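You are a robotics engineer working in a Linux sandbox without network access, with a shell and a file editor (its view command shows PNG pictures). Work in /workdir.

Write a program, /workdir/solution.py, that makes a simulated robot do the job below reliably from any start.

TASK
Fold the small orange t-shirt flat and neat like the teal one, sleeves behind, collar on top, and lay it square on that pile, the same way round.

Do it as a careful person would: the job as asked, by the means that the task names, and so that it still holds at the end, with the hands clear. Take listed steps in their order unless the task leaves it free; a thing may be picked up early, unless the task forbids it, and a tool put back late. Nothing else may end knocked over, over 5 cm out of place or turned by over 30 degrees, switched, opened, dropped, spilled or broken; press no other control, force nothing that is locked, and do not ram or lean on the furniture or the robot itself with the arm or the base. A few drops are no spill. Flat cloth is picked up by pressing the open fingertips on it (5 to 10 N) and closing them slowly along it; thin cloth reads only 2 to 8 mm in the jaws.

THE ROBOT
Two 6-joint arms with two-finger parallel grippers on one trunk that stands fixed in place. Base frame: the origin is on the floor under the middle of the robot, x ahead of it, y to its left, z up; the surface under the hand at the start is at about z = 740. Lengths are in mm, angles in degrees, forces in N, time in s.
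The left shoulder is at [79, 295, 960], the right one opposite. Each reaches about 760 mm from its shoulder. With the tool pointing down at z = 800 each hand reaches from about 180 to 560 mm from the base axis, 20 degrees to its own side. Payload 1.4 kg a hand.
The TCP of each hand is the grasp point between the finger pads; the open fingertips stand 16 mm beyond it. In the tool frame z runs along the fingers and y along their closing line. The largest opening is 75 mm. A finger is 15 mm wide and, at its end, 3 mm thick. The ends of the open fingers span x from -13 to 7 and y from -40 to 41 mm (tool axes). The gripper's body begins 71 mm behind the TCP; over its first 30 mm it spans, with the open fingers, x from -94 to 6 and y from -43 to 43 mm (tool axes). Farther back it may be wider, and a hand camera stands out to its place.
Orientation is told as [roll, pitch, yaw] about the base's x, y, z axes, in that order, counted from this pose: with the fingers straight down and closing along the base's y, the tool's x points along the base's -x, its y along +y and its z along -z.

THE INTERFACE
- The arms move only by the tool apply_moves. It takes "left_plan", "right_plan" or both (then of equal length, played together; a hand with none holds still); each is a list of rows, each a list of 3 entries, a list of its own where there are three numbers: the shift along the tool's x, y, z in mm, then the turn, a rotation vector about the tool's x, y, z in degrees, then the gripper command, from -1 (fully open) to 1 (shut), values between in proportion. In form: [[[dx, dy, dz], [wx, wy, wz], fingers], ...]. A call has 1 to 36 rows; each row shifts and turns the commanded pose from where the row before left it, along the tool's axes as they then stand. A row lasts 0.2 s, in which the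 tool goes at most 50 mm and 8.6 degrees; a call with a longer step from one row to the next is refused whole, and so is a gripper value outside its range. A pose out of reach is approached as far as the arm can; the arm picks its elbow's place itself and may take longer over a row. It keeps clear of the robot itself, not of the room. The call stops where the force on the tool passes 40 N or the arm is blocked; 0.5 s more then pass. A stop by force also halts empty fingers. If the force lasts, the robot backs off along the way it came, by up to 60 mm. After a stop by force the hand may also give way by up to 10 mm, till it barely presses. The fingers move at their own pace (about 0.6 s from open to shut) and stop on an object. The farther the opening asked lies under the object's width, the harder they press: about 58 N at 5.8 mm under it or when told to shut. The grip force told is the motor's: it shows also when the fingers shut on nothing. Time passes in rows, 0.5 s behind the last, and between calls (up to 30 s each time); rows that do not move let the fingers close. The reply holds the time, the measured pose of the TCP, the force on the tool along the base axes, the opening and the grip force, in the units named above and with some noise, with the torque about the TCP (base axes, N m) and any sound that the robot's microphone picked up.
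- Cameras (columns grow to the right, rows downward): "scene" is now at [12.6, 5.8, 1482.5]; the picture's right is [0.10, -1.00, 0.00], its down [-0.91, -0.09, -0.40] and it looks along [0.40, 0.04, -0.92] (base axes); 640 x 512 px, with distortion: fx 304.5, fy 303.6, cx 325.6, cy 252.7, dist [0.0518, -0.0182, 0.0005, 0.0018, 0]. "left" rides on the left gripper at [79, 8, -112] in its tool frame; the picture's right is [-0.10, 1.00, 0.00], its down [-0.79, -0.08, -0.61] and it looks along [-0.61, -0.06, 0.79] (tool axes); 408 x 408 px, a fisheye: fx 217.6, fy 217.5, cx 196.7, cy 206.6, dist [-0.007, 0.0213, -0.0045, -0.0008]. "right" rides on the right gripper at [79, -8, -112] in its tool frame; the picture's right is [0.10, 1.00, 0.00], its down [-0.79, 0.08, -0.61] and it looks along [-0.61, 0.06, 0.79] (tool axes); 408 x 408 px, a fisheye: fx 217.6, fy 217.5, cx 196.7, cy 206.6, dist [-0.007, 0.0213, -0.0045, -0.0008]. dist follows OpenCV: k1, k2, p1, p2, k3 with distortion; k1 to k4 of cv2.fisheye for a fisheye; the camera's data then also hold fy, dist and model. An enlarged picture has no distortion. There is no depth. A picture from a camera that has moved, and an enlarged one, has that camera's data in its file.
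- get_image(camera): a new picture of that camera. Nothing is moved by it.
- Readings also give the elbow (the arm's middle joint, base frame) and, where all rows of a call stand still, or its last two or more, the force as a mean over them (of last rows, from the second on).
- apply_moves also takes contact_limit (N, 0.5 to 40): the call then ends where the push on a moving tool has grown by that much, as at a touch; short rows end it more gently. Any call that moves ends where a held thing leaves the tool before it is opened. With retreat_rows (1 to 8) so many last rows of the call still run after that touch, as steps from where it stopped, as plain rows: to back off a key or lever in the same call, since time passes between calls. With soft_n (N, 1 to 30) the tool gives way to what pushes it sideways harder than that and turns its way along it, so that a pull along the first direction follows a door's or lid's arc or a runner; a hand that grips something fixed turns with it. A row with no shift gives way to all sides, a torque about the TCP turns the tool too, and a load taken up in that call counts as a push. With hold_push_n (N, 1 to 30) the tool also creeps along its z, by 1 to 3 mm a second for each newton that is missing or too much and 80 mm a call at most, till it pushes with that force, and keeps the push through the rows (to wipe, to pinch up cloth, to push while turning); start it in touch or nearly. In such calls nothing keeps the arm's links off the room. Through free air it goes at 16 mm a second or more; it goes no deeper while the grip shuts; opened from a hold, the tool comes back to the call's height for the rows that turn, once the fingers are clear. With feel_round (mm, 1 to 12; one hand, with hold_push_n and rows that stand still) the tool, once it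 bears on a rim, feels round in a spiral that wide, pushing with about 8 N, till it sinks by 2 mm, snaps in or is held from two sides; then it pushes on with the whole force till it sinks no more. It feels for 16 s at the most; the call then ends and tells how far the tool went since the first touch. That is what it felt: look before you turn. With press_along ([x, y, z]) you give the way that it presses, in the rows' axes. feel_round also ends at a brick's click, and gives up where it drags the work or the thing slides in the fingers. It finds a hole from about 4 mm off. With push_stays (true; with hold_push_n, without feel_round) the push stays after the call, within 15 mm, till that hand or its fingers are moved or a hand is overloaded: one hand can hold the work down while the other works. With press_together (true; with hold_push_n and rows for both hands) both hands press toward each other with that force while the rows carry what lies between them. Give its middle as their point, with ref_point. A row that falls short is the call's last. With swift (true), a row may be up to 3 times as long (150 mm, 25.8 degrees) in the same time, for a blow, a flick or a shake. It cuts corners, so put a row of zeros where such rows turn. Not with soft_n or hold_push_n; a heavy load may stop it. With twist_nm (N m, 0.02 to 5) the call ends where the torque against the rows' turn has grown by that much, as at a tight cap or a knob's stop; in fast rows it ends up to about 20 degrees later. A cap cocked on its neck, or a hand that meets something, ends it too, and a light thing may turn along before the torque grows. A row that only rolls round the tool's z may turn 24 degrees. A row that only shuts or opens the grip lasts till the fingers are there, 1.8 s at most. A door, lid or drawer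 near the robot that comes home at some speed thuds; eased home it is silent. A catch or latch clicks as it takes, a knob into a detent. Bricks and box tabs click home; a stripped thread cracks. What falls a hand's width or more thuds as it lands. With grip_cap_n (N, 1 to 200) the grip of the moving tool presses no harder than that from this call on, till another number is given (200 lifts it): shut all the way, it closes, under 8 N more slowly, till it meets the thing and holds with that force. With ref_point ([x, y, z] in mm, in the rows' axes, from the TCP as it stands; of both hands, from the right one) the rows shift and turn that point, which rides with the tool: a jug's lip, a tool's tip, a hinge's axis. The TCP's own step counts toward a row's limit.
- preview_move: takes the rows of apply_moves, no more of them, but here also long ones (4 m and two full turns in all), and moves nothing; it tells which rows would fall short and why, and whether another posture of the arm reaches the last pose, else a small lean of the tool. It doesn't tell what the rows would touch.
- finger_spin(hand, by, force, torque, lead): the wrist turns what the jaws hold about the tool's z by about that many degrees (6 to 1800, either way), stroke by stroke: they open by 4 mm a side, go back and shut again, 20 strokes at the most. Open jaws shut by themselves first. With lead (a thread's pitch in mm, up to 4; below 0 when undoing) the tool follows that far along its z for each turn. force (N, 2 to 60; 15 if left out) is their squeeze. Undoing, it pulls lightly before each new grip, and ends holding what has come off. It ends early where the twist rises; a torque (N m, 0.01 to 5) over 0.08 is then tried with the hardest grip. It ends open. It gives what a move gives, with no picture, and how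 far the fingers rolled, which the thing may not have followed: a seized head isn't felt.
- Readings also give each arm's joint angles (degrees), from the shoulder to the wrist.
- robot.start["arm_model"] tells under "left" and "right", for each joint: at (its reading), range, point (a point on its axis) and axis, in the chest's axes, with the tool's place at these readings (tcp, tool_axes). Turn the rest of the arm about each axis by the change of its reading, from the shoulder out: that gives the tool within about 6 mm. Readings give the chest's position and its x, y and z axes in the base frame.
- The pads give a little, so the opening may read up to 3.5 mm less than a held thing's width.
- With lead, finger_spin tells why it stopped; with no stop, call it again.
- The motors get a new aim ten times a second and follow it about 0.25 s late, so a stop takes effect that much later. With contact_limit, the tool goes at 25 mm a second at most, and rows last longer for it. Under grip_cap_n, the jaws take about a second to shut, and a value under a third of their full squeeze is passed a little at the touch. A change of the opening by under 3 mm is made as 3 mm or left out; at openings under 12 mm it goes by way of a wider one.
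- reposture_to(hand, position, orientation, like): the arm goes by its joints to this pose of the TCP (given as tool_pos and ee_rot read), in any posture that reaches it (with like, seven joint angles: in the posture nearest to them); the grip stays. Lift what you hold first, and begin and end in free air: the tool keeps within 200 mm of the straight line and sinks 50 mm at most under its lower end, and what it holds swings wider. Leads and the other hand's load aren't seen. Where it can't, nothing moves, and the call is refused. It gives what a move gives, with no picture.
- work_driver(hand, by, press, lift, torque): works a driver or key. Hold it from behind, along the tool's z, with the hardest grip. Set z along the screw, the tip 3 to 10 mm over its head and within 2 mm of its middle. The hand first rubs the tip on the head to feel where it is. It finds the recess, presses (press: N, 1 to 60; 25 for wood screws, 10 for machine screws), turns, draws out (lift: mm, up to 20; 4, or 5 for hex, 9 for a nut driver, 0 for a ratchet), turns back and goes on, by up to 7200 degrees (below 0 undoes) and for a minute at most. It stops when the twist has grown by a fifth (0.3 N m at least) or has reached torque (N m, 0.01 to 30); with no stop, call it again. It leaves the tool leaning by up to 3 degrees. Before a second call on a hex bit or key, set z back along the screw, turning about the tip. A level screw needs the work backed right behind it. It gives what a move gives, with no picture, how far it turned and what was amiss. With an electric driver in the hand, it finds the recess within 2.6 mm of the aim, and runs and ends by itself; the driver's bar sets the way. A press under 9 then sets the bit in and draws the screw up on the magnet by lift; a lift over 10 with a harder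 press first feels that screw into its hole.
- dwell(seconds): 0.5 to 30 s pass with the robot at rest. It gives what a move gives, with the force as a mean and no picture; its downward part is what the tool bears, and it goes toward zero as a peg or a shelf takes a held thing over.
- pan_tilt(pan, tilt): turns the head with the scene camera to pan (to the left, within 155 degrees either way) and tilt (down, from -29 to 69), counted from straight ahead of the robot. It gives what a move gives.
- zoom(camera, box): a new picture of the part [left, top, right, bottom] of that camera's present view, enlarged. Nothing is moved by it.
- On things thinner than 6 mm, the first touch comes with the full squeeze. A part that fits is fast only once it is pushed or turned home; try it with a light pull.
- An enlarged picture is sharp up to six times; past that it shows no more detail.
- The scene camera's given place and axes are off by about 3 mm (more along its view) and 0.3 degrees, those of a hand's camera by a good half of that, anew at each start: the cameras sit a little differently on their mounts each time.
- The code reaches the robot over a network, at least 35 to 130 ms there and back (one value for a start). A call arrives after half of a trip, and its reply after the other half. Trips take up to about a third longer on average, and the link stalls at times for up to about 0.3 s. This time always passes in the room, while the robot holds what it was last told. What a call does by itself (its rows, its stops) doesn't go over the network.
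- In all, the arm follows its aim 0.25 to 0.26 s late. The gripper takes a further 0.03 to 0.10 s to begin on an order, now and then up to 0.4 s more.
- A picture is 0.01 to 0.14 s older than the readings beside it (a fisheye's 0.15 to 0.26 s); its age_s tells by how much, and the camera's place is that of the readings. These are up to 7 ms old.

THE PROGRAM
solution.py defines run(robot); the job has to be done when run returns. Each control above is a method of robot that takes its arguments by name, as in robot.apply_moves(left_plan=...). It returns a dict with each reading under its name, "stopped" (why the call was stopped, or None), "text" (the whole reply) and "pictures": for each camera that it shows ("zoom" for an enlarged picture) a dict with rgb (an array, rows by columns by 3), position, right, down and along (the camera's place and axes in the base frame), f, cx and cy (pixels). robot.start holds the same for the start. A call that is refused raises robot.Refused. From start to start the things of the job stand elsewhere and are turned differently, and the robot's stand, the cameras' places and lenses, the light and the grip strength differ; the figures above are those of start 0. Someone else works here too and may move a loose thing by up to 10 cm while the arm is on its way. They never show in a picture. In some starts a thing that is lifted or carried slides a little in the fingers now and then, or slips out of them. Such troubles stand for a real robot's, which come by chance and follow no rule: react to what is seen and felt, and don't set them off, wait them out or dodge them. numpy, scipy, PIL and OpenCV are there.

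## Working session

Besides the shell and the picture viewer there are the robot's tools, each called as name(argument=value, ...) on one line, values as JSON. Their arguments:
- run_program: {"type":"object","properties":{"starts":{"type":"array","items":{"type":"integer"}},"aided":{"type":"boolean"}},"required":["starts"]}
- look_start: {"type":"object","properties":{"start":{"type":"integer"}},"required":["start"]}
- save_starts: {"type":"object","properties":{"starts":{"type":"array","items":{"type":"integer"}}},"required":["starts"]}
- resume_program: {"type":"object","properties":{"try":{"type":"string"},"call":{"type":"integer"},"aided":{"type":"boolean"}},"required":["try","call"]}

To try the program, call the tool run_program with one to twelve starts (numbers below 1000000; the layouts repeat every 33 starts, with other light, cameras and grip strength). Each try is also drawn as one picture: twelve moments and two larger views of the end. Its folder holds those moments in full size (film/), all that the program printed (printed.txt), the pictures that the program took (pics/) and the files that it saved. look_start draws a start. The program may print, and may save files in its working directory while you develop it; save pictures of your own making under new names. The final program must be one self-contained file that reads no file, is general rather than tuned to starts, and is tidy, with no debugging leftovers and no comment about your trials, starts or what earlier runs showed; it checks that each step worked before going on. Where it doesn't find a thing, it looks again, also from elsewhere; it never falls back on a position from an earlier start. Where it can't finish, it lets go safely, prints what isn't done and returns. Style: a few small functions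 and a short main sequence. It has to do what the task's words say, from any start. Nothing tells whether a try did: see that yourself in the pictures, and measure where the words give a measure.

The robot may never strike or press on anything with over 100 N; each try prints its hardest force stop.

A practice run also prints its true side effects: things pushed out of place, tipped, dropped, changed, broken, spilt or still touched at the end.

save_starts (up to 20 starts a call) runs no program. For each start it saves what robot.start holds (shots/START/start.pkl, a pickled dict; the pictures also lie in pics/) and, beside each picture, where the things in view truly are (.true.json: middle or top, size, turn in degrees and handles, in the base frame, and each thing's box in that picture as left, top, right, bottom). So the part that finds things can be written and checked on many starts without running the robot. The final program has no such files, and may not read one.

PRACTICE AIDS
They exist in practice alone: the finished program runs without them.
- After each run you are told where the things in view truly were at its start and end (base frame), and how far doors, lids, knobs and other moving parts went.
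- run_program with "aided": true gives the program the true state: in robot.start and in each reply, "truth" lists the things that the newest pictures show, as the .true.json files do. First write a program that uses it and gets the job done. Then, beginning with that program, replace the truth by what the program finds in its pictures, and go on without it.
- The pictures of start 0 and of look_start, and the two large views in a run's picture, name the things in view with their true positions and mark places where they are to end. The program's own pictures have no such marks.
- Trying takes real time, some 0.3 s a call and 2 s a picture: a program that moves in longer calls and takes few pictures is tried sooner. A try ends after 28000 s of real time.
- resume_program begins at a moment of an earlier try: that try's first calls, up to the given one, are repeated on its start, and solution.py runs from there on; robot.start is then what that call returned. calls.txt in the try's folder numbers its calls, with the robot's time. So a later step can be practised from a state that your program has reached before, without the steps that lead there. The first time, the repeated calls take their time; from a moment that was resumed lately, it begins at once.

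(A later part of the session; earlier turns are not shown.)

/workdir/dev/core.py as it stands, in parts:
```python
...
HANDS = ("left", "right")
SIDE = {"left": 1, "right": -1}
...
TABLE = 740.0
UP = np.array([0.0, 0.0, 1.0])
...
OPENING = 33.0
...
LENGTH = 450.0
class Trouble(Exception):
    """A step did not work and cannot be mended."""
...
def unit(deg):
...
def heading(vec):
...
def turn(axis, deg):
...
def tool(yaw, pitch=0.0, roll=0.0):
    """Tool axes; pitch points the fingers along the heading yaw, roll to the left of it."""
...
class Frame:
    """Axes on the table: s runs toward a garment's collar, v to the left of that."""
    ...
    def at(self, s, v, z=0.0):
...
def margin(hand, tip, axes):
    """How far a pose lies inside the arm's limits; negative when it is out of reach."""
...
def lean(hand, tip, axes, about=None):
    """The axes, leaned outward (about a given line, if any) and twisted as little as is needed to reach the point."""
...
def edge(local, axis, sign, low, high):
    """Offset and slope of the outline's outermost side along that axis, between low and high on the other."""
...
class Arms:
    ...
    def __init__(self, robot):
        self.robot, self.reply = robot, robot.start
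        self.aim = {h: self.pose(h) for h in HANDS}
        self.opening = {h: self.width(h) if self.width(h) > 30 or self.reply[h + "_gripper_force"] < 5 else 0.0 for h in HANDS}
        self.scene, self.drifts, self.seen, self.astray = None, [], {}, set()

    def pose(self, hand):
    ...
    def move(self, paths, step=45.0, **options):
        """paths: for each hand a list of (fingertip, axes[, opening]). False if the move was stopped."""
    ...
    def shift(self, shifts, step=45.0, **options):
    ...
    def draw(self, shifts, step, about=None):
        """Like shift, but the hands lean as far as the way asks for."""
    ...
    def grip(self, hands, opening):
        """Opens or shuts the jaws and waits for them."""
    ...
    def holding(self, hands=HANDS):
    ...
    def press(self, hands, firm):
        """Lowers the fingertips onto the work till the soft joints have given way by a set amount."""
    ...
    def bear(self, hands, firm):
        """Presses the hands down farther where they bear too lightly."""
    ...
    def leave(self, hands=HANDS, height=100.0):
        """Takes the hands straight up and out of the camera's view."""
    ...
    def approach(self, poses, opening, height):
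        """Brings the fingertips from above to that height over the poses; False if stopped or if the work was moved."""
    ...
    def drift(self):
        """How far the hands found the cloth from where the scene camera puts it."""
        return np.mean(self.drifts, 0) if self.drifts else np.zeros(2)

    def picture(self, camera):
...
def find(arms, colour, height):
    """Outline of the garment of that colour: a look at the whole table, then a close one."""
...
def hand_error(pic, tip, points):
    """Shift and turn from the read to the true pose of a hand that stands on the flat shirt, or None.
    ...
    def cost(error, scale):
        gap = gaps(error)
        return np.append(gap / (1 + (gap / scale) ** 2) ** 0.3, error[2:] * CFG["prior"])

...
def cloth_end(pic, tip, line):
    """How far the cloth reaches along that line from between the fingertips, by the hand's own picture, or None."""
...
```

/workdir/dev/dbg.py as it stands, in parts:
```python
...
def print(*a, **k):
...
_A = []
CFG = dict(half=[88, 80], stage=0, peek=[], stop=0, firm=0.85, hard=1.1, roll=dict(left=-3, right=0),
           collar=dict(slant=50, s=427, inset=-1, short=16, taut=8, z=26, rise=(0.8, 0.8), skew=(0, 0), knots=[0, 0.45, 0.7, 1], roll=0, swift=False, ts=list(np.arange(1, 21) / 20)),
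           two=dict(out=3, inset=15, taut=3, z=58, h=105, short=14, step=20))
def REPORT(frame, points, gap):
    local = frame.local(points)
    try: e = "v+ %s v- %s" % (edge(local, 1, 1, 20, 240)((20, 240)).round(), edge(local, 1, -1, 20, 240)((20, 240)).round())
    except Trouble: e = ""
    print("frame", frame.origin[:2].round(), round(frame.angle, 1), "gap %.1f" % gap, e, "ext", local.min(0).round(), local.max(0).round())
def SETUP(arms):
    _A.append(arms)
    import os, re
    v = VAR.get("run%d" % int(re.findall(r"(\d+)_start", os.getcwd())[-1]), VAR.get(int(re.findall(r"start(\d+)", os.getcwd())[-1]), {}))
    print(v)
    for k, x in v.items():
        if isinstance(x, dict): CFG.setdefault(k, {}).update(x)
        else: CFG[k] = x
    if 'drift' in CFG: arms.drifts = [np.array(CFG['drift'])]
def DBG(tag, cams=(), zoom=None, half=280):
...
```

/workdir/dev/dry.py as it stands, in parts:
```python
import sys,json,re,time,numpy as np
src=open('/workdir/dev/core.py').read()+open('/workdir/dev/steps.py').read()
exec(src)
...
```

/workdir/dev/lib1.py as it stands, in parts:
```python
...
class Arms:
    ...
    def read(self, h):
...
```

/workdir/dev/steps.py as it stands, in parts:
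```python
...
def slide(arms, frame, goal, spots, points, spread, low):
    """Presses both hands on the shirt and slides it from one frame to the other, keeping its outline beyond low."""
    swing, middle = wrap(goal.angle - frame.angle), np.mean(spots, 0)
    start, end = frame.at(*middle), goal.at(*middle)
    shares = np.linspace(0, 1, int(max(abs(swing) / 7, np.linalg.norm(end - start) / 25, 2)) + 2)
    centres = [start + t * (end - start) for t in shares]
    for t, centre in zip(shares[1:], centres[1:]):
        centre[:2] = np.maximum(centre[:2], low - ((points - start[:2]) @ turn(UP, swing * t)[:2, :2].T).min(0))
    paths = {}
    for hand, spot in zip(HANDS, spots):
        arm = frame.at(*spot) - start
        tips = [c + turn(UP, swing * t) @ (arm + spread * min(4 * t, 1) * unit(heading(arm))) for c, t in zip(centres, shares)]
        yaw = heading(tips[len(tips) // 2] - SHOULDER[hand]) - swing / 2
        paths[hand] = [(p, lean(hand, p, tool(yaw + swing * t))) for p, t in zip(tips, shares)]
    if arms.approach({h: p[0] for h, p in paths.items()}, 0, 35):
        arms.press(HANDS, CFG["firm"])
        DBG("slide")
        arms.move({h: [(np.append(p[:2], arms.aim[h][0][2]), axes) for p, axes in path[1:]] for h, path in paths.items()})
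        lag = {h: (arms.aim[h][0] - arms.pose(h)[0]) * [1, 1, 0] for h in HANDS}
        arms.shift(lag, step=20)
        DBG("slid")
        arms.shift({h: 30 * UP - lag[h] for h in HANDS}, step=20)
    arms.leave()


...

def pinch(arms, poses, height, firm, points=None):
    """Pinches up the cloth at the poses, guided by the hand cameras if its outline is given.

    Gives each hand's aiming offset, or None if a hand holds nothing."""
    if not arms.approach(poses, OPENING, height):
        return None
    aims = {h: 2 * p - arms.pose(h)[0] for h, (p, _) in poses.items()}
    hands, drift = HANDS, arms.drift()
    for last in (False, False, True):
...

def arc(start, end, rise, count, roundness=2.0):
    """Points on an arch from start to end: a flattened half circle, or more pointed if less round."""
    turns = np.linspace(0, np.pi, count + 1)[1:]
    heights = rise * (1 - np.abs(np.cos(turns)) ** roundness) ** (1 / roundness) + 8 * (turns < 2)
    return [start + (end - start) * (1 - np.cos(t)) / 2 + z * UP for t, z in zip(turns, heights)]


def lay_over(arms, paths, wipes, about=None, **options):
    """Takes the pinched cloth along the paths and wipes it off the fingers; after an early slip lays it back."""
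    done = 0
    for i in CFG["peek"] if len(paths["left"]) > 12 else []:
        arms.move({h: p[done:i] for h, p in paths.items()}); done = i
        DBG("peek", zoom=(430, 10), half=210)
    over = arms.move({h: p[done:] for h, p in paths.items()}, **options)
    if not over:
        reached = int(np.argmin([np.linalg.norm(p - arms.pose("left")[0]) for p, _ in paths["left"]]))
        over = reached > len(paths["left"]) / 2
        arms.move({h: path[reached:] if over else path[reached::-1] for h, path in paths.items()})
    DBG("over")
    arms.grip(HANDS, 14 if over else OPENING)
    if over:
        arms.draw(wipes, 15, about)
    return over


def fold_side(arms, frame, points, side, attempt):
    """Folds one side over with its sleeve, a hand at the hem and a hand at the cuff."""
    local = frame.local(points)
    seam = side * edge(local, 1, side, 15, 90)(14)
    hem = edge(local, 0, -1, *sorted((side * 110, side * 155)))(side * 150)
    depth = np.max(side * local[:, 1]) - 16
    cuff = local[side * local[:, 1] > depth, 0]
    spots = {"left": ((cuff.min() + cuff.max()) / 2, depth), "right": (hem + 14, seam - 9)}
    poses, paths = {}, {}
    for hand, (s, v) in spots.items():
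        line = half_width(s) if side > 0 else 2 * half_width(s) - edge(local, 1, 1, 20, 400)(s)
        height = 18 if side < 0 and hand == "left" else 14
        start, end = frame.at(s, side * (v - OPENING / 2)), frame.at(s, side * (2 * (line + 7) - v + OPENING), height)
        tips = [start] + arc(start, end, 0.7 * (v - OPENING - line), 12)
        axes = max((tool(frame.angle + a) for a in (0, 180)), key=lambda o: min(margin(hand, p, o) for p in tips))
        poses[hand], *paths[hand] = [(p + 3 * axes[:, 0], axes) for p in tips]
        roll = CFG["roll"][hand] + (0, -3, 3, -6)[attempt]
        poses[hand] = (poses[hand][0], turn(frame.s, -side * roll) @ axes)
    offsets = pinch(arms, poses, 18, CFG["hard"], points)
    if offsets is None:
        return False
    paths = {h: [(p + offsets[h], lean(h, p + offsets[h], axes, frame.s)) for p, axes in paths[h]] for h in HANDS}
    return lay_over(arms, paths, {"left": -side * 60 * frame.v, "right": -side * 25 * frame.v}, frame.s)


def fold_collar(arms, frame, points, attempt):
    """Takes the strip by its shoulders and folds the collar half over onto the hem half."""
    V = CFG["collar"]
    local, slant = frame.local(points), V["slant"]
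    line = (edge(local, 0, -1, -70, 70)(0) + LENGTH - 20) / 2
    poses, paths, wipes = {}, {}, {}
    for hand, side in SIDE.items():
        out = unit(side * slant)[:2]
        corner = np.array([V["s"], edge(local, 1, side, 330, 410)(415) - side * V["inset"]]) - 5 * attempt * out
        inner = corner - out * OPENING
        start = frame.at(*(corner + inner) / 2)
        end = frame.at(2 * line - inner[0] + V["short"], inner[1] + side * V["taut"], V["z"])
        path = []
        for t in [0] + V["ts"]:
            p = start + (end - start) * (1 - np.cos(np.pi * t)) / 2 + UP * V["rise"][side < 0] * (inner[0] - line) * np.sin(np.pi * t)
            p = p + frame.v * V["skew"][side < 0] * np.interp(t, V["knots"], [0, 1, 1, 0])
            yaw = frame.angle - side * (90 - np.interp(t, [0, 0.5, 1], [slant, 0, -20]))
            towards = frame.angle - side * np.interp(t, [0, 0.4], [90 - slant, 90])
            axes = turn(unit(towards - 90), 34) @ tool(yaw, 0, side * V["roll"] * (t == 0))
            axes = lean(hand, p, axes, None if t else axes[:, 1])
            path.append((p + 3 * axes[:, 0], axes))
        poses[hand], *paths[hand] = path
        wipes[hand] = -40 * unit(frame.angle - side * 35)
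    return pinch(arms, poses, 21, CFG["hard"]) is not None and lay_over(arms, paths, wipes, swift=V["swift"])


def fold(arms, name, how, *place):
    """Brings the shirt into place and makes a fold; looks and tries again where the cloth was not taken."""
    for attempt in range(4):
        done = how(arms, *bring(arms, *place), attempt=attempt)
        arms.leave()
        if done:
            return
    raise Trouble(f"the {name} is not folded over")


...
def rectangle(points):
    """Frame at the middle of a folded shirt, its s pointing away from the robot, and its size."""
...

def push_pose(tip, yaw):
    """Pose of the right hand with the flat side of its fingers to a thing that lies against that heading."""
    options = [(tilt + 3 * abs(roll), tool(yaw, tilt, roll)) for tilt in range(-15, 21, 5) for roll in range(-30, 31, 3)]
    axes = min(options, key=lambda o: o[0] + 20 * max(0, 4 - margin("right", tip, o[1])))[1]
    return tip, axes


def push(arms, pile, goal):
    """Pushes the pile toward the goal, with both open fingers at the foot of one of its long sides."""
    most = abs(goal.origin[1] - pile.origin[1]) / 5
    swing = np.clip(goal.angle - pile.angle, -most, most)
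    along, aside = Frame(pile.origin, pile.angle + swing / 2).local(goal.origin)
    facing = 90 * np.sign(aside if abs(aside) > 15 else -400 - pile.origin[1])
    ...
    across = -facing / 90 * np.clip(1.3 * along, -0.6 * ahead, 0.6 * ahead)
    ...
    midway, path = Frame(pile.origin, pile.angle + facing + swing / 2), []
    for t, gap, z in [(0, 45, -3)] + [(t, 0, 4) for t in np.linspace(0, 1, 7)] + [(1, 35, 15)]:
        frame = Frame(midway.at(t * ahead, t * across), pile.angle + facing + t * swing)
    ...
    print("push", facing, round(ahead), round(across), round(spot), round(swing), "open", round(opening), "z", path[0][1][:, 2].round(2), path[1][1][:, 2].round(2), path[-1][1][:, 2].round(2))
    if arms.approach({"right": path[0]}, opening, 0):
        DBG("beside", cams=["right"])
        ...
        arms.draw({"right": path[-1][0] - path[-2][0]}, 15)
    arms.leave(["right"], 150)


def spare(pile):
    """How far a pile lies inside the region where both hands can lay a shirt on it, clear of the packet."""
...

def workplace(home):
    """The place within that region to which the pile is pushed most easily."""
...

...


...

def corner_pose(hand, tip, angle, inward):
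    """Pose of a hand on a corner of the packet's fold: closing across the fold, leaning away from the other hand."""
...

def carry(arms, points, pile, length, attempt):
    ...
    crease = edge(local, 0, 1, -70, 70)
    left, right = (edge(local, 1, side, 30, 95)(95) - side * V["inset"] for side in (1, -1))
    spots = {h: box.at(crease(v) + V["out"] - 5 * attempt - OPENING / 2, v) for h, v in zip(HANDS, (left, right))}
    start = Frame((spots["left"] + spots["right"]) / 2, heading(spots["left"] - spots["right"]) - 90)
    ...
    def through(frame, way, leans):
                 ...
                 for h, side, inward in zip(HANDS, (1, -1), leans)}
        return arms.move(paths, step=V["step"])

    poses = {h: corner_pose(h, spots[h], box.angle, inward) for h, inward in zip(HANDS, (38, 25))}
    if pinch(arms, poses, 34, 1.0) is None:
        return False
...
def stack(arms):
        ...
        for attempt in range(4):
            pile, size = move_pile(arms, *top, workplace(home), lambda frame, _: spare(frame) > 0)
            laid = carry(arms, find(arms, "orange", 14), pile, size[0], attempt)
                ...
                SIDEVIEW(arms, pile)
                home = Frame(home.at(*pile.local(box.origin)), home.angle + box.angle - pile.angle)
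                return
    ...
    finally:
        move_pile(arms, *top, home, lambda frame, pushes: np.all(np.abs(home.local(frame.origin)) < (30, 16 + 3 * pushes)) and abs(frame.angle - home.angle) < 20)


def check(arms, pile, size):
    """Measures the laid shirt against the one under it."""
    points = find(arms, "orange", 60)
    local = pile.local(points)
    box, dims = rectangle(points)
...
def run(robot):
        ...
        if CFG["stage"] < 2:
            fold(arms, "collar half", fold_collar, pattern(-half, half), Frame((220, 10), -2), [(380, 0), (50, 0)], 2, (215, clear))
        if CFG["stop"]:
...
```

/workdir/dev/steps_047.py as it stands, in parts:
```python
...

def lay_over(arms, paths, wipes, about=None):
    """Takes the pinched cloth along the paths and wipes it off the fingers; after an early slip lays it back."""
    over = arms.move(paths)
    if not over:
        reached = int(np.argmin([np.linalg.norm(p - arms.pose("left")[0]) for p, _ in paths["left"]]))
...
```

```bash
cd /workdir/dev; sed -i 's/error\[2:\] \* CFG\["prior"\]/0.3 * error[2:]/' core.py; python3 - <<'EOF'
s=open('steps.py').read()
def rep(a,b):
    global s
    assert s.count(a)==1,(s.count(a),a)
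    s=s.replace(a,b)
def between(a,b,new):
    global s
    i=s.index(a); j=s.index(b,i); s=s[:i]+new+s[j:]
rep('''        arms.move({h: [(np.append(p[:2], arms.aim[h][0][2]), axes) for p, axes in path[1:]] for h, path in paths.items()})
''','''        for i in range(1, len(shares), 4):
            arms.move({h: [(np.append(p[:2], arms.aim[h][0][2]), axes) for p, axes in path[i:i + 4]] for h, path in paths.items()})
            if i + 4 < len(shares):
                arms.bear(HANDS, CFG["firm"])
''')
between("def pinch(","def arc(",'''def by_outline(arms, hand, spot, points):
    """What a hand on the flat shirt lacks to its spot, and the slope of its closing line."""
    tip, axes = arms.pose(hand)
    error = hand_error(arms.picture(hand), tip, points)
    if error is None:
        return spot - tip, 0.0
    arms.drifts[hand].append(arms.drift() - error[0][:2])
    return spot - tip - error[0], (error[1] @ axes)[2, 1] if hand == "left" else 0.0


def by_edge(arms, hand, spot, outward, reach):
    """What a hand lacks to its spot, where the cloth reaches so far toward its outer finger, and its slope."""
    tip, axes = arms.pose(hand)
    line = axes[:, 1] * np.sign(axes[:, 1] @ outward[hand])
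    seen = cloth_end(arms.picture(hand), tip, line)
    miss = spot - tip
    return miss if seen is None else miss + (np.clip(seen - reach, -12, 12) - miss @ line) * line, axes[2, 1]


def pinch(arms, poses, height, firm, guide):
    """Sets the open fingertips level on the cloth, as the guide corrects them, and pinches it up.

    Gives each hand's offset from its pose, or None if a hand holds nothing."""
    if not arms.approach(poses, OPENING, height):
        return None
    aims = {h: (2 * p - arms.pose(h)[0], arms.aim[h][1]) for h, (p, _) in poses.items()}
    for last in (False, False, True):
        arms.move({h: [(np.append(p[:2], TABLE + height), axes)] for h, (p, axes) in aims.items()})
        arms.press(list(aims), firm)
        errors, aims = {h: guide(arms, h, poses[h][0]) for h in aims}, {}
        DBG("pressed %s" % {h: m[:2].round().tolist() + [round(np.degrees(t), 1)] for h, (m, t) in errors.items()})
        for hand, (miss, slope) in errors.items():
            tip, axes = arms.aim[hand]
            if not last and (np.linalg.norm(miss[:2]) > 3.5 or abs(slope) > 0.026):
                aims[hand] = (tip + miss, turn(np.cross(UP, axes[:, 1]), np.degrees(slope)) @ axes)
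        if not aims:
            break
        arms.shift({h: UP * (TABLE + height - arms.aim[h][0][2]) for h in aims})
    offsets = {h: (arms.pose(h)[0] - p) * [1, 1, 0] for h, (p, _) in poses.items()}
    for hand in HANDS:
        arms.grip([hand], 0)
        if not arms.holding([hand]):
            break
    else:
        DBG("shut")
        arms.shift({h: UP * (TABLE + 18 - arms.aim[h][0][2]) for h in HANDS})
    DBG("lifted %s" % arms.drift().round(1))
    if arms.holding():
        return offsets
    arms.grip(HANDS, OPENING)


''')
between("def lay_over(","    if not over:",'''def lay_over(arms, paths, wipes, about=None):
    """Takes the pinched cloth along the paths and wipes it off the fingers; after an early slip lays it back."""
    over = arms.move(paths)
''')
rep("np.max(side * local[:, 1]) - 16","np.max(side * local[:, 1]) - CFG['cuff']")
rep('''        roll = CFG["roll"][hand] + (0, -3, 3, -6)[attempt]
        poses[hand] = (poses[hand][0], turn(frame.s, -side * roll) @ axes)
    offsets = pinch(arms, poses, 18, CFG["hard"], points)
''','''    offsets = pinch(arms, poses, 18, CFG["hard"] + 0.15 * attempt, partial(by_outline, points=points))
''')
between("def fold_collar(","def fold(",'''def fold_collar(arms, frame, points, attempt):
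    """Takes the strip by its shoulders and folds the collar half over onto the hem half."""
    V = CFG["collar"]
    local = frame.local(points)
    line = (edge(local, 0, -1, -70, 70)(0) + LENGTH - 20) / 2
    poses, paths, wipes, outward = {}, {}, {}, {}
    for hand, side in SIDE.items():
        out = unit(side * 50)[:2]
        inner = np.array([427, edge(local, 1, side, 330, 410)(415)]) - out * (OPENING + 1)
        start = frame.at(*inner + out * OPENING / 2)
        end = frame.at(2 * line - inner[0] + V["short"], inner[1] + side * V["taut"], 26)
        path = []
        for t in np.linspace(0, 1, 21):
            p = start + (end - start) * (1 - np.cos(np.pi * t)) / 2 + UP * 0.8 * (inner[0] - line) * np.sin(np.pi * t)
            p = p + frame.v * V["skew"] * np.interp(t, [0, 0.45, 0.7, 1], [0, 1, 1, 0])
            yaw = frame.angle - side * np.interp(t, [0, 0.5, 1], [40, 90, 110])
            towards = frame.angle - side * np.interp(t, [0, 0.4], [40, 90])
            axes = turn(unit(towards - 90), 34) @ tool(yaw)
            axes = lean(hand, p, axes, None if t else axes[:, 1])
            path.append((p + 3 * axes[:, 0], axes))
        poses[hand], *paths[hand] = path
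        wipes[hand], outward[hand] = -40 * unit(frame.angle - side * 35), unit(frame.angle + side * 50)
    guide = partial(by_edge, outward=outward, reach=V["reach"] + 2 * attempt)
    return pinch(arms, poses, 21, CFG["hard"], guide) is not None and lay_over(arms, paths, wipes)


''')
between("def push_pose(","def push(",'''def push_pose(tip, yaw):
    """Pose of the right hand, as upright as it can be, with the flat side of its fingers to a thing behind that heading."""
    options = [(abs(tilt) + 3 * abs(roll), tool(yaw, tilt, roll)) for tilt in range(-20, 21, 5) for roll in range(-30, 31, 3)]
    axes = min(options, key=lambda o: o[0] + 20 * max(0, 4 - margin("right", tip, o[1])))[1]
    return tip, axes


''')
rep("[(0, 45, -3)] + [(t, 0, 4)","[(0, 45, 0)] + [(t, 0, 4)")
between('''    if arms.approach({"right": path[0]}''','''    arms.leave(["right"], 150)''','''    if arms.approach({"right": path[0]}, opening, 25) and arms.move({"right": path[:2]}, step=10):
        DBG("beside", cams=["right"])
        arms.move({"right": path[2:-1]}, step=CFG["pace"])
        DBG("pushed", cams=["right"])
        arms.draw({"right": path[-1][0] - path[-2][0]}, 15)
''')
between("def workplace(","def corner_pose(",'''def workplace(pile):
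    """The place within that region to which the pile is pushed most easily, or None if it lies there."""
    def effort(work):
        along, aside = Frame(pile.origin, (pile.angle + work.angle) / 2).local(work.origin)
        swing, room = abs(work.angle - pile.angle), spare(work)
        hard = 20 * max(0, swing - abs(aside) / 6) + 10 * max(0, abs(along) - abs(aside) / 3)
        return abs(aside) + 4 * abs(along) + 2 * swing + hard + 15 * max(0, 22 - room) + 100 * max(0, 8 - room)

    if spare(pile) < 0:
        return min((Frame((x, y), a) for x in range(360, 541, 10) for y in range(-340, -199, 10) for a in range(-16, 21, 4)), key=effort)


def move_pile(arms, colour, height, goal):
    """Pushes the pile, topped by the shirt of that colour, till goal asks for no more; gives that shirt's frame and size."""
    for _ in range(7):
        frame, size = rectangle(find(arms, colour, height))
        place = goal(frame)
        print(colour, frame.origin.round(), round(frame.angle, 1), size.round(), place and ("goal", place.origin[:2].round(), round(place.angle)))
        if place is None:
            return frame, size
        push(arms, frame, place)
    raise Trouble("the pile could not be pushed into place")


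''')
rep('''(95) - side * V["inset"] for side in (1, -1))''','''(95) - side * inset for side, inset in zip((1, -1), V["inset"]))''')
rep('''crease(v) + V["out"] - 5 * attempt - OPENING / 2''','''crease(v) - V["reach"]''')
rep('''        return arms.move(paths, step=V["step"])
''','''        return arms.move(paths, step=V["step"]) or not arms.reply["stopped"]
''')
rep('''    if pinch(arms, poses, 34, 1.0) is None:''','''    if pinch(arms, poses, 34, 1.0, partial(by_edge, outward=dict.fromkeys(HANDS, box.s), reach=V["reach"] + 3 * attempt)) is None:''')
rep("move_pile(arms, *top, workplace(home), lambda frame, _: spare(frame) > 0)","move_pile(arms, *top, workplace)")
rep("home.angle + box.angle - pile.angle)","home.angle + np.clip(box.angle - pile.angle, -8, 8))")
between("        move_pile(arms, *top, home, lambda","\n\n\ndef check","        move_pile(arms, *top, lambda f: home if np.linalg.norm(f.origin - home.origin) > 32 or abs(f.angle - home.angle) > 20 else None)")
rep("Frame((220, 10), -2)","Frame((226, 10), -2)")
open('steps.py','w').write(s)
s=open('core.py').read()
rep("self.scene, self.drifts, self.seen, self.astray = None, [], {}, set()","self.scene, self.drifts, self.seen, self.astray = None, {h: [] for h in HANDS}, {}, set()")
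rep("        return np.mean(self.drifts, 0) if self.drifts else np.zeros(2)","        return np.mean([np.mean(d, 0) if d else np.zeros(2) for d in self.drifts.values()], 0)")
open('core.py','w').write(s)
s=open('dbg.py').read()
between("CFG = dict(","def REPORT",'''CFG = dict(half=[88, 80], stage=0, stop=0, firm=0.85, hard=1.1, cuff=12, pace=22,
           collar=dict(short=6, taut=8, skew=35, reach=16),
           two=dict(reach=13, inset=(22, 15), taut=3, z=58, h=105, short=14, step=20))
''')
rep("arms.drifts = [np.array(CFG['drift'])]","arms.drifts = {h: [np.array(CFG['drift'])] for h in HANDS}")
open('dbg.py','w').write(s)
EOF
grep -n "drift" core.py steps.py
```

```text
core.py:212:        self.scene, self.drifts, self.seen, self.astray = None, {h: [] for h in HANDS}, {}, set()
core.py:323:    def drift(self):
core.py:325:        return np.mean([np.mean(d, 0) if d else np.zeros(2) for d in self.drifts.values()], 0)
core.py:349:                return fine + arms.drift()
steps.py:67:    arms.drifts[hand].append(arms.drift() - error[0][:2])
steps.py:107:    DBG("lifted %s" % arms.drift().round(1))
```

```bash
cd /workdir; ls; ls dev; cat dev/mk.sh; cat dev/var.py; wc dev/core.py dev/steps.py dev/dbg.py
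```

```text
__pycache__
dev
pics
runs
shots
solution.py
start0
a.png
b.png
cmp.py
core.py
core_039.py
core_043.py
core_046.py
core_051.py
dbg.py
dbg_046.py
dbg_051.py
dry.py
e1.py
e2.py
e3.py
e4.py
exp.py
exp_collar.py
exp_drag.py
exp_fold.py
exp_push.py
exp_t1.py
exp_tow.py
exp_two.py
keys.py
laid.py
lib0.py
lib1.py
lib2.py
log.py
log.txt
m1.py
mk.sh
mont.py
ov.py
ov0.png
ov1.png
ov2.png
piles.json
piles_all.json
pin.py
pin2.py
pin3.py
pk.py
pnp.pkl
pnp.py
pnp.txt
res.py
sel.py
show.py
side.py
solution_043.py
solution_046.py
steps.py
steps_039.py
steps_043.py
steps_046.py
steps_047.py
steps_051.py
steps_old.py
steps_tow.py
t.png
t1.py
t10.py
t11.py
t12.py
t2.py
t3.py
t4.py
t5.py
t6.py
t7.py
t8.py
t9.py
tops.py
tv.png
tv.py
util.py
var.py
cd /workdir; cat dev/core.py dev/steps.py dev/var.py dev/dbg.py $@ > solution.py; python3 -m py_compile solution.py; date

VAR = {"run58": dict(push=dict(tilt=0, ds=[0, 60, 250], step=15, opt=dict(contact_limit=18))),
       "run59": dict(push=dict(tilt=0, ds=[0, 60, 250], step=12, opt={})),
       "run60": dict(push=dict(tilt=10, ds=[0, 60, 250], step=12, opt={})),
      }
  392  2519 19326 dev/core.py
  361  2717 19088 dev/steps.py
   58   356  2889 dev/dbg.py
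  811  5592 41303 total
```

```bash
cd /workdir; cat dev/core.py
```

```text
from functools import partial

import cv2
import numpy as np
from scipy.ndimage import binary_dilation, binary_erosion, binary_opening, distance_transform_edt, map_coordinates
from scipy.optimize import least_squares
from scipy.spatial import cKDTree
from scipy.spatial.transform import Rotation

HANDS = ("left", "right")
SIDE = {"left": 1, "right": -1}
SHOULDER = {"left": np.array([60.0, 300.0, 960.0]), "right": np.array([60.0, -300.0, 960.0])}
TABLE = 740.0
UP = np.array([0.0, 0.0, 1.0])
DOWN = np.diag([-1.0, 1.0, -1.0])
TIP = 16.0
OPENING = 33.0

# Half of the shirt's outline: (distance from the hem, distance from the middle line).
PATTERN = [(0, 166), (263, 166), (247, 204), (337, 259), (400, 165), (440, 67), (450, 54), (439, 30), (435, 0)]
LENGTH = 450.0


class Trouble(Exception):
    """A step did not work and cannot be mended."""


# ---------------------------------------------------------------- geometry

def unit(deg):
    return np.array([np.cos(np.radians(deg)), np.sin(np.radians(deg)), 0.0])


def heading(vec):
    return np.degrees(np.arctan2(vec[1], vec[0]))


def wrap(deg):
    return (deg + 180) % 360 - 180


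def turn(axis, deg):
    return Rotation.from_rotvec(np.asarray(axis, float) * np.radians(deg)).as_matrix()


def tool(yaw, pitch=0.0, roll=0.0):
    """Tool axes; pitch points the fingers along the heading yaw, roll to the left of it."""
    return turn(UP, yaw) @ turn([1, 0, 0], roll) @ turn([0, 1, 0], -pitch) @ DOWN


class Frame:
    """Axes on the table: s runs toward a garment's collar, v to the left of that."""

    def __init__(self, origin, angle):
        self.origin, self.angle = np.array([origin[0], origin[1], TABLE]), angle
        self.s, self.v = unit(angle), unit(angle + 90)

    def at(self, s, v, z=0.0):
        return self.origin + np.multiply(s, self.s) + v * self.v + z * UP

    def local(self, points):
        d = np.asarray(points)[..., :2] - self.origin[:2]
        return np.stack([d @ self.s[:2], d @ self.v[:2]], -1)


def joints(hand, tip, axes):
    """Stretch (mm) of the arm and its joint angles for a fingertip pose."""
    x, z = axes[:, 0], axes[:, 2]
    wrist = tip - 182.4 * z - 43.7 * x - SHOULDER[hand]
    out, side = unit(heading(wrist)), unit(heading(wrist) + 90)
    pitch = np.arctan2(z @ out, -z[2])
    r, h = wrist @ out - 20 - 74 * np.sin(pitch), wrist[2] + 74 * np.cos(pitch)
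    bend = np.arccos(np.clip((r * r + h * h - 264.0 ** 2 - 252.3 ** 2) / (2 * 264.0 * 252.3), -1, 1))
    upper = np.arctan2(r, h) - np.arctan2(252.3 * np.sin(bend), 264.0 + 252.3 * np.cos(bend))
    elbow = bend + np.radians(13.8)
    rest = -out * np.cos(pitch) - UP * np.sin(pitch)
    spin = np.arctan2(np.cross(x, rest) @ z, rest @ x)
    return np.hypot(r, h), np.degrees([upper, elbow, np.pi - pitch - upper - elbow, np.arcsin(z @ side), spin])


def margin(hand, tip, axes):
    """How far a pose lies inside the arm's limits; negative when it is out of reach."""
    stretch, q = joints(hand, tip, axes)
    return min((510 - stretch) / 2, *(np.array([118, 172, 88, 88, 118]) - np.abs(q)))


def lean(hand, tip, axes, about=None):
    """The axes, leaned outward (about a given line, if any) and twisted as little as is needed to reach the point."""
    side = unit(heading(tip - SHOULDER[hand]) - 90)
    about = side if about is None else about * np.sign(about @ side)
    options = []
    for angle in range(0, 71, 2):
        leaned = turn(about, angle) @ axes
        spin = joints(hand, tip, leaned)[1][-1]
        options.append(leaned @ turn(UP, spin - np.clip(spin, -112, 112)))
        if margin(hand, tip, options[-1]) >= 4:
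            break
    return max(options, key=lambda o: margin(hand, tip, o))


# ---------------------------------------------------------------- seeing

def project(pic, points):
    d = np.asarray(points, float) - pic["position"]
    depth = np.maximum(d @ pic["along"], 1.0)
    x, y = d @ pic["right"] / depth, d @ pic["down"] / depth
    k = pic.get("dist")
    if pic.get("model") == "fisheye":
        r = np.hypot(x, y) + 1e-9
        t = np.arctan(r)
        scale = t * (1 + k[0] * t ** 2 + k[1] * t ** 4 + k[2] * t ** 6 + k[3] * t ** 8) / r
        x, y = x * scale, y * scale
    elif k is not None:
        r2 = np.minimum(x * x + y * y, 3.0)
        scale = 1 + k[0] * r2 + k[1] * r2 ** 2 + k[4] * r2 ** 3
        x, y = (x * scale + 2 * k[2] * x * y + k[3] * (r2 + 2 * x * x),
                y * scale + k[2] * (r2 + 2 * y * y) + 2 * k[3] * x * y)
    return np.stack([pic["f"] * x + pic["cx"], pic.get("fy", pic["f"]) * y + pic["cy"]], -1)


def sight_lines(pic, pixels):
    """Directions in which a hand's camera sees these pixels."""
    lens = np.array([[pic["f"], 0, pic["cx"]], [0, pic["fy"], pic["cy"]], [0, 0, 1.0]])
    flat = cv2.fisheye.undistortPoints(pixels[None].astype(float), lens, np.array(pic["dist"], float))[0]
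    lines = flat @ np.array([pic["right"], pic["down"]]) + pic["along"]
    return lines / np.linalg.norm(lines, axis=1, keepdims=True)


def balanced(pic):
    """The picture, smoothed and freed of its colour cast."""
    rgb = cv2.GaussianBlur(pic["rgb"].astype(np.float32), (0, 0), 0.7)
    pale = rgb.min(2)
    return rgb * (200 / rgb[pale >= np.percentile(pale, 90)].mean(0))


def colours_at(pic, points):
    uv = project(pic, points).astype(np.float32)
    return cv2.remap(balanced(pic), uv[..., 0], uv[..., 1], cv2.INTER_LINEAR)


def top_view(pic, centre, half, height, step=1.0):
    """The picture as seen from above on a level plane; rows run along x, columns along y."""
    offsets = np.arange(-half, half + step / 2, step)
    x, y = np.meshgrid(centre[0] + offsets, centre[1] + offsets, indexing="ij")
    return colours_at(pic, np.dstack([x, y, np.full_like(x, TABLE + height)]))


def colour_mask(rgb, colour):
    r, g, b = np.moveaxis(rgb, -1, 0)
    if colour == "orange":
        return ((r - g) > 0.15 * (r + g) + 2) & ((r - b) > 0.25 * (r + b))
    return ((g - r) > 0.2 * (r + g) + 2) & (b > 0.7 * g)


def outline(pic, colour, centre, half, height, step=1.0):
    """Outline (base x, y) of the largest patch of that colour, or None."""
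    mask = colour_mask(top_view(pic, centre, half, height, step), colour).astype(np.uint8)
    mask = cv2.morphologyEx(mask, cv2.MORPH_OPEN, np.ones((3, 3), np.uint8))
    mask = cv2.morphologyEx(mask, cv2.MORPH_CLOSE, np.ones((5, 5), np.uint8))
    found = max(cv2.findContours(mask, cv2.RETR_EXTERNAL, cv2.CHAIN_APPROX_NONE)[0], key=cv2.contourArea, default=None)
    if found is None or cv2.contourArea(found) * step ** 2 < 3000:
        return None
    return found[:, 0, ::-1] * step - half + np.asarray(centre[:2], float)


def pattern(v_low=-300.0, v_high=300.0, s_low=0.0):
    """Points along the outline that the shirt has when it is folded at these lines."""
    half = np.array([(0, 0)] + PATTERN, float)
    corners = np.vstack([half, half[-2::-1] * [1, -1]])
    mask = np.zeros((480, 600), np.uint8)
    cv2.fillPoly(mask, [np.int32(corners[:, ::-1] + [300, 10])], 1)
    mask[:, :int(300 + v_low)] = mask[:, int(301 + v_high):] = mask[:int(10 + s_low)] = 0
    return cv2.findContours(mask, cv2.RETR_EXTERNAL, cv2.CHAIN_APPROX_NONE)[0][0][:, 0, ::-1] - [10.0, 300.0]


def fit(model, points, angles):
    """The frame that lays the model outline best on the points, and the mean gap left."""
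    tree, points, results = cKDTree(model), points[::3], []
    for angle in angles:
        frame = Frame(points.mean(0) - turn(UP, angle)[:2, :2] @ model.mean(0), angle)
        for _ in range(40):
            gap, nearest = tree.query(frame.local(points))
            weight = 1 / (1 + (gap / 8) ** 2)
            a, b = (p - np.average(p, 0, weight) for p in (model[nearest], points))
            angle = np.degrees(np.arctan2(weight @ (a[:, 0] * b[:, 1] - a[:, 1] * b[:, 0]), weight @ (a * b).sum(1)))
            frame = Frame(np.average(points - model[nearest] @ turn(UP, angle)[:2, :2].T, 0, weight), angle)
        results.append((frame, gap.mean()))
    return min(results, key=lambda r: r[1])


def edge(local, axis, sign, low, high):
    """Offset and slope of the outline's outermost side along that axis, between low and high on the other."""
    other = local[:, 1 - axis]
    spots = [x for x in np.arange(low, high + 1, 6.0) if np.any(np.abs(other - x) < 3)]
    if len(spots) < 4:
        raise Trouble("an edge of the cloth is not where it should be")
    reach = [sign * np.max(sign * local[np.abs(other - x) < 3, axis]) for x in spots]
    return np.poly1d(np.polyfit(spots, reach, 1))


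# ---------------------------------------------------------------- moving

class Arms:
    """Moves the fingertips through absolute poses and keeps track of what was commanded."""

    PARK = {"left": (np.array([270.0, 440.0, 980.0]), tool(25)), "right": (np.array([130.0, -600.0, 980.0]), tool(-70))}

    def __init__(self, robot):
        self.robot, self.reply = robot, robot.start
        self.aim = {h: self.pose(h) for h in HANDS}
        self.opening = {h: self.width(h) if self.width(h) > 30 or self.reply[h + "_gripper_force"] < 5 else 0.0 for h in HANDS}
        self.scene, self.drifts, self.seen, self.astray = None, {h: [] for h in HANDS}, {}, set()

    def pose(self, hand):
        axes = Rotation.from_euler("xyz", self.reply[hand + "_ee_rot"], degrees=True).as_matrix() @ DOWN
        return np.array(self.reply[hand + "_tool_pos"]) + TIP * axes[:, 2], axes

    def width(self, hand):
        return self.reply[hand + "_grip_width"]

    def rows(self, hand, count, tip, axes, opening=None):
        start, now = self.aim[hand]
        spin = Rotation.from_matrix(now.T @ axes).as_rotvec() / count
        self.opening[hand] = self.opening[hand] if opening is None else opening
        grip, rows = float(np.clip(1 - self.opening[hand] / 37.5, -1, 1)), []
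        for _ in range(count):
            then = now @ Rotation.from_rotvec(spin).as_matrix()
            shift = (tip - start) / count - TIP * (then[:, 2] - now[:, 2])
            rows.append([(now.T @ shift).tolist(), np.degrees(spin).tolist(), grip])
            now = then
        self.aim[hand] = (np.array(tip, float), axes)
        return rows

    def move(self, paths, step=45.0, **options):
        """paths: for each hand a list of (fingertip, axes[, opening]). False if the move was stopped."""
        plans, pace = {h: [] for h in paths}, 3 if options.get("swift") else 1
        for goals in zip(*paths.values()):
            count = 1
            for hand, (tip, axes, *_) in zip(paths, goals):
                swing = np.degrees(Rotation.from_matrix(self.aim[hand][1].T @ axes).magnitude())
                count = max(count, int(np.ceil(max(np.linalg.norm(tip - self.aim[hand][0]) / step, swing / 8.4) / pace)))
            for hand, goal in zip(paths, goals):
                plans[hand] += self.rows(hand, count, *goal)
        for i in range(0, max(map(len, plans.values())), 36):
            self.reply = self.robot.apply_moves(**{h + "_plan": p[i:i + 36] for h, p in plans.items()}, **options)
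            if self.reply["stopped"] or "out of reach" in self.reply["text"]:
                self.aim.update({h: self.pose(h) for h in paths})
                self.astray.update(paths)
                return False
        return True

    def shift(self, shifts, step=45.0, **options):
        return self.move({h: [(self.aim[h][0] + d, self.aim[h][1])] for h, d in shifts.items()}, step, **options)

    def draw(self, shifts, step, about=None):
        """Like shift, but the hands lean as far as the way asks for."""
        ends = {h: self.aim[h][0] + d for h, d in shifts.items()}
        return self.move({h: [(p, lean(h, p, self.aim[h][1], about))] for h, p in ends.items()}, step)

    def grip(self, hands, opening):
        """Opens or shuts the jaws and waits for them."""
        self.move({h: [(*self.aim[h], opening)] * (1 if opening else 2) for h in hands}, grip_cap_n=30)

    def holding(self, hands=HANDS):
        return min(self.width(h) for h in hands) > 1.3

    def press(self, hands, firm):
        """Lowers the fingertips onto the work till the soft joints have given way by a set amount."""
        self.shift({h: UP * (TABLE - 2 - self.aim[h][0][2]) for h in hands}, step=12)
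        self.bear(hands, firm)
        self.bear(hands, firm)

    def bear(self, hands, firm):
        """Presses the hands down farther where they bear too lightly."""
        give = {h: firm * (6 + np.linalg.norm((self.aim[h][0] - SHOULDER[h])[:2]) / 40) for h in hands}
        more = {h: give[h] - (self.pose(h)[0][2] - self.aim[h][0][2]) for h in hands}
        if max(more.values()) >= 2:
            self.shift({h: -UP * max(more[h], 0) for h in hands}, step=12)

    def leave(self, hands=HANDS, height=100.0):
        """Takes the hands straight up and out of the camera's view."""
        self.draw({h: UP * max(TABLE + height - self.aim[h][0][2], 1.0) for h in hands}, 30)
        self.swing({h: self.PARK[h] for h in hands})
        for hand in sorted(self.astray.intersection(hands)):
            tip, axes = self.aim[hand] = self.PARK[hand]
            angles = Rotation.from_matrix(axes @ DOWN).as_euler("xyz", degrees=True)
            self.reply = self.robot.reposture_to(hand=hand, position=list(tip - TIP * axes[:, 2]), orientation=list(angles))
            self.astray.remove(hand)

    def swing(self, goals, opening=None):
        """Takes the hands through free air to the poses, each on a curve round its own shoulder."""
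        paths = {}
        for hand, (tip, axes) in goals.items():
            (a, start), base = self.aim[hand], SHOULDER[hand]
            polar = np.array([[np.linalg.norm((p - base)[:2]), heading(p - base), p[2] - base[2]] for p in (a, tip)])
            spin = Rotation.from_matrix((turn(UP, -polar[0, 1]) @ start).T @ turn(UP, -polar[1, 1]) @ axes).as_rotvec()
            paths[hand] = []
            for t in (0.25, 0.5, 0.75, 1.0):
                r, bearing, z = polar[0] + t * (polar[1] - polar[0])
                p = base + r * unit(bearing) + z * UP
                o = turn(UP, bearing - polar[0, 1]) @ start @ Rotation.from_rotvec(t * spin).as_matrix()
                paths[hand].append((p, lean(hand, p, o), opening[hand] if isinstance(opening, dict) else opening))
        return self.move(paths)

    def approach(self, poses, opening, height):
        """Brings the fingertips from above to that height over the poses; False if stopped or if the work was moved."""
        if not self.swing({h: (p + 100 * UP, axes) for h, (p, axes) in poses.items()}, opening) or self.disturbed():
            return False
        return self.move({h: [(p + height * UP, lean(h, p + height * UP, axes, axes[:, 1]))] for h, (p, axes) in poses.items()})

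    def disturbed(self):
        """Whether a garment that was looked at since the last approach now shows well outside its place."""
        pic, half, step, strays = self.picture("scene"), 400, 4.0, 0
        while self.seen:
            colour, (points, height) = self.seen.popitem()
            now, before = (colour_mask(top_view(p, points.mean(0), half, height, step), colour) for p in (pic, self.scene))
            known = [np.int32(np.round((points - points.mean(0) + half) / step))[:, ::-1].copy()]
            away = step * distance_transform_edt(cv2.fillPoly(np.ones(now.shape, np.uint8), known, 0))
            strays += binary_opening(now & ~before & (away > 8) & (away < 60), np.ones((3, 3))).sum()
        if strays: DBG("strays %d" % strays)
        return strays > 40

    def drift(self):
        """How far the hands found the cloth from where the scene camera puts it."""
        return np.mean([np.mean(d, 0) if d else np.zeros(2) for d in self.drifts.values()], 0)

    def picture(self, camera):
        return self.robot.get_image(camera=camera)["pictures"][camera]

    def close_up(self, centre, half, height=0.0):
        self.scene = self.scene or self.picture("scene")
        uv = project(self.scene, [[centre[0] + i, centre[1] + j, TABLE + height] for i in (-half, half) for j in (-half, half)])
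        box = np.clip([uv.min(0), uv.max(0)], 0, np.array(self.scene["rgb"].shape[1::-1]) - 1)
        return self.robot.zoom(camera="scene", box=[int(x) for x in box.ravel()])["pictures"]["zoom"]


def find(arms, colour, height):
    """Outline of the garment of that colour: a look at the whole table, then a close one."""
    for pan in (None, 20, -35, -5):
        if pan is not None:
            arms.robot.pan_tilt(pan=pan, tilt=62)
        arms.scene = arms.picture("scene")
        rough = outline(arms.scene, colour, (500, -100), 750, height, step=4.0)
        if rough is not None:
            centre, half = (rough.max(0) + rough.min(0)) / 2, np.ceil(np.ptp(rough, axis=0).max() / 2 + 30)
            fine = outline(arms.close_up(centre, half, height), colour, centre, half, height)
            if fine is not None:
                arms.seen[colour] = (fine, height)
                return fine + arms.drift()
    raise Trouble(f"the {colour} shirt is not in view")


def hand_error(pic, tip, points):
    """Shift and turn from the read to the true pose of a hand that stands on the flat shirt, or None.

    They are those that lay the cloth's border in the hand's own picture best on its known outline."""
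    rgb, block = balanced(pic), np.ones((3, 3))
    cloth = binary_opening(colour_mask(rgb, "orange"), block)
    hidden = binary_dilation(binary_opening(~cloth & (rgb.mean(2) < 75), block), block, iterations=4)
    border = np.argwhere(cloth & ~binary_erosion(cloth, block, border_value=1) & ~hidden)[::2, ::-1]
    if len(border) < 30:
        return None
    lines, corner = sight_lines(pic, border), np.floor(points.min(0)) - 100
    inside = np.zeros(np.int32(np.ptp(points, axis=0) + 200), np.uint8)
    cv2.fillPoly(inside, [np.int32(np.round(points - corner))[:, ::-1].copy()], 1)
    distance = cv2.GaussianBlur(distance_transform_edt(1 - inside) - distance_transform_edt(inside), (0, 0), 1.5)

    def gaps(error):
        tilt = Rotation.from_rotvec(error[2:], degrees=True)
        eye, rays = tilt.apply(pic["position"] - tip), tilt.apply(lines[lines[:, 2] < -0.25])
        far = eye[2] / np.maximum(-rays[:, 2], 0.05)
        spots = tip[:2] + error[:2] + eye[:2] + far[:, None] * rays[:, :2]
        return map_coordinates(distance, (spots - corner).T, order=1, mode="nearest") / np.hypot(1, (far / 200) ** 2)

    def cost(error, scale):
        gap = gaps(error)
        return np.append(gap / (1 + (gap / scale) ** 2) ** 0.3, 0.3 * error[2:])

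    error = np.zeros(5)
    for scale in (10, 3, 1):
        error = least_squares(cost, error, args=(scale,)).x
    if np.mean(np.abs(gaps(error)) < 2) < 0.7 or np.linalg.norm(error[:2]) > 35:
        return None
    return np.append(error[:2], 0), Rotation.from_rotvec(error[2:], degrees=True).as_matrix()


def cloth_end(pic, tip, line):
    """How far the cloth reaches along that line from between the fingertips, by the hand's own picture, or None."""
    along, up = np.meshgrid(np.arange(-16.0, 40), np.arange(-4.0, 8))
    seen = colours_at(pic, tip + along[..., None] * line - up[..., None] * np.asarray(pic["down"]))
    cloth = binary_opening(colour_mask(seen, "orange"), np.ones((2, 2)))
    return along[cloth].max() if cloth.any() else None
```

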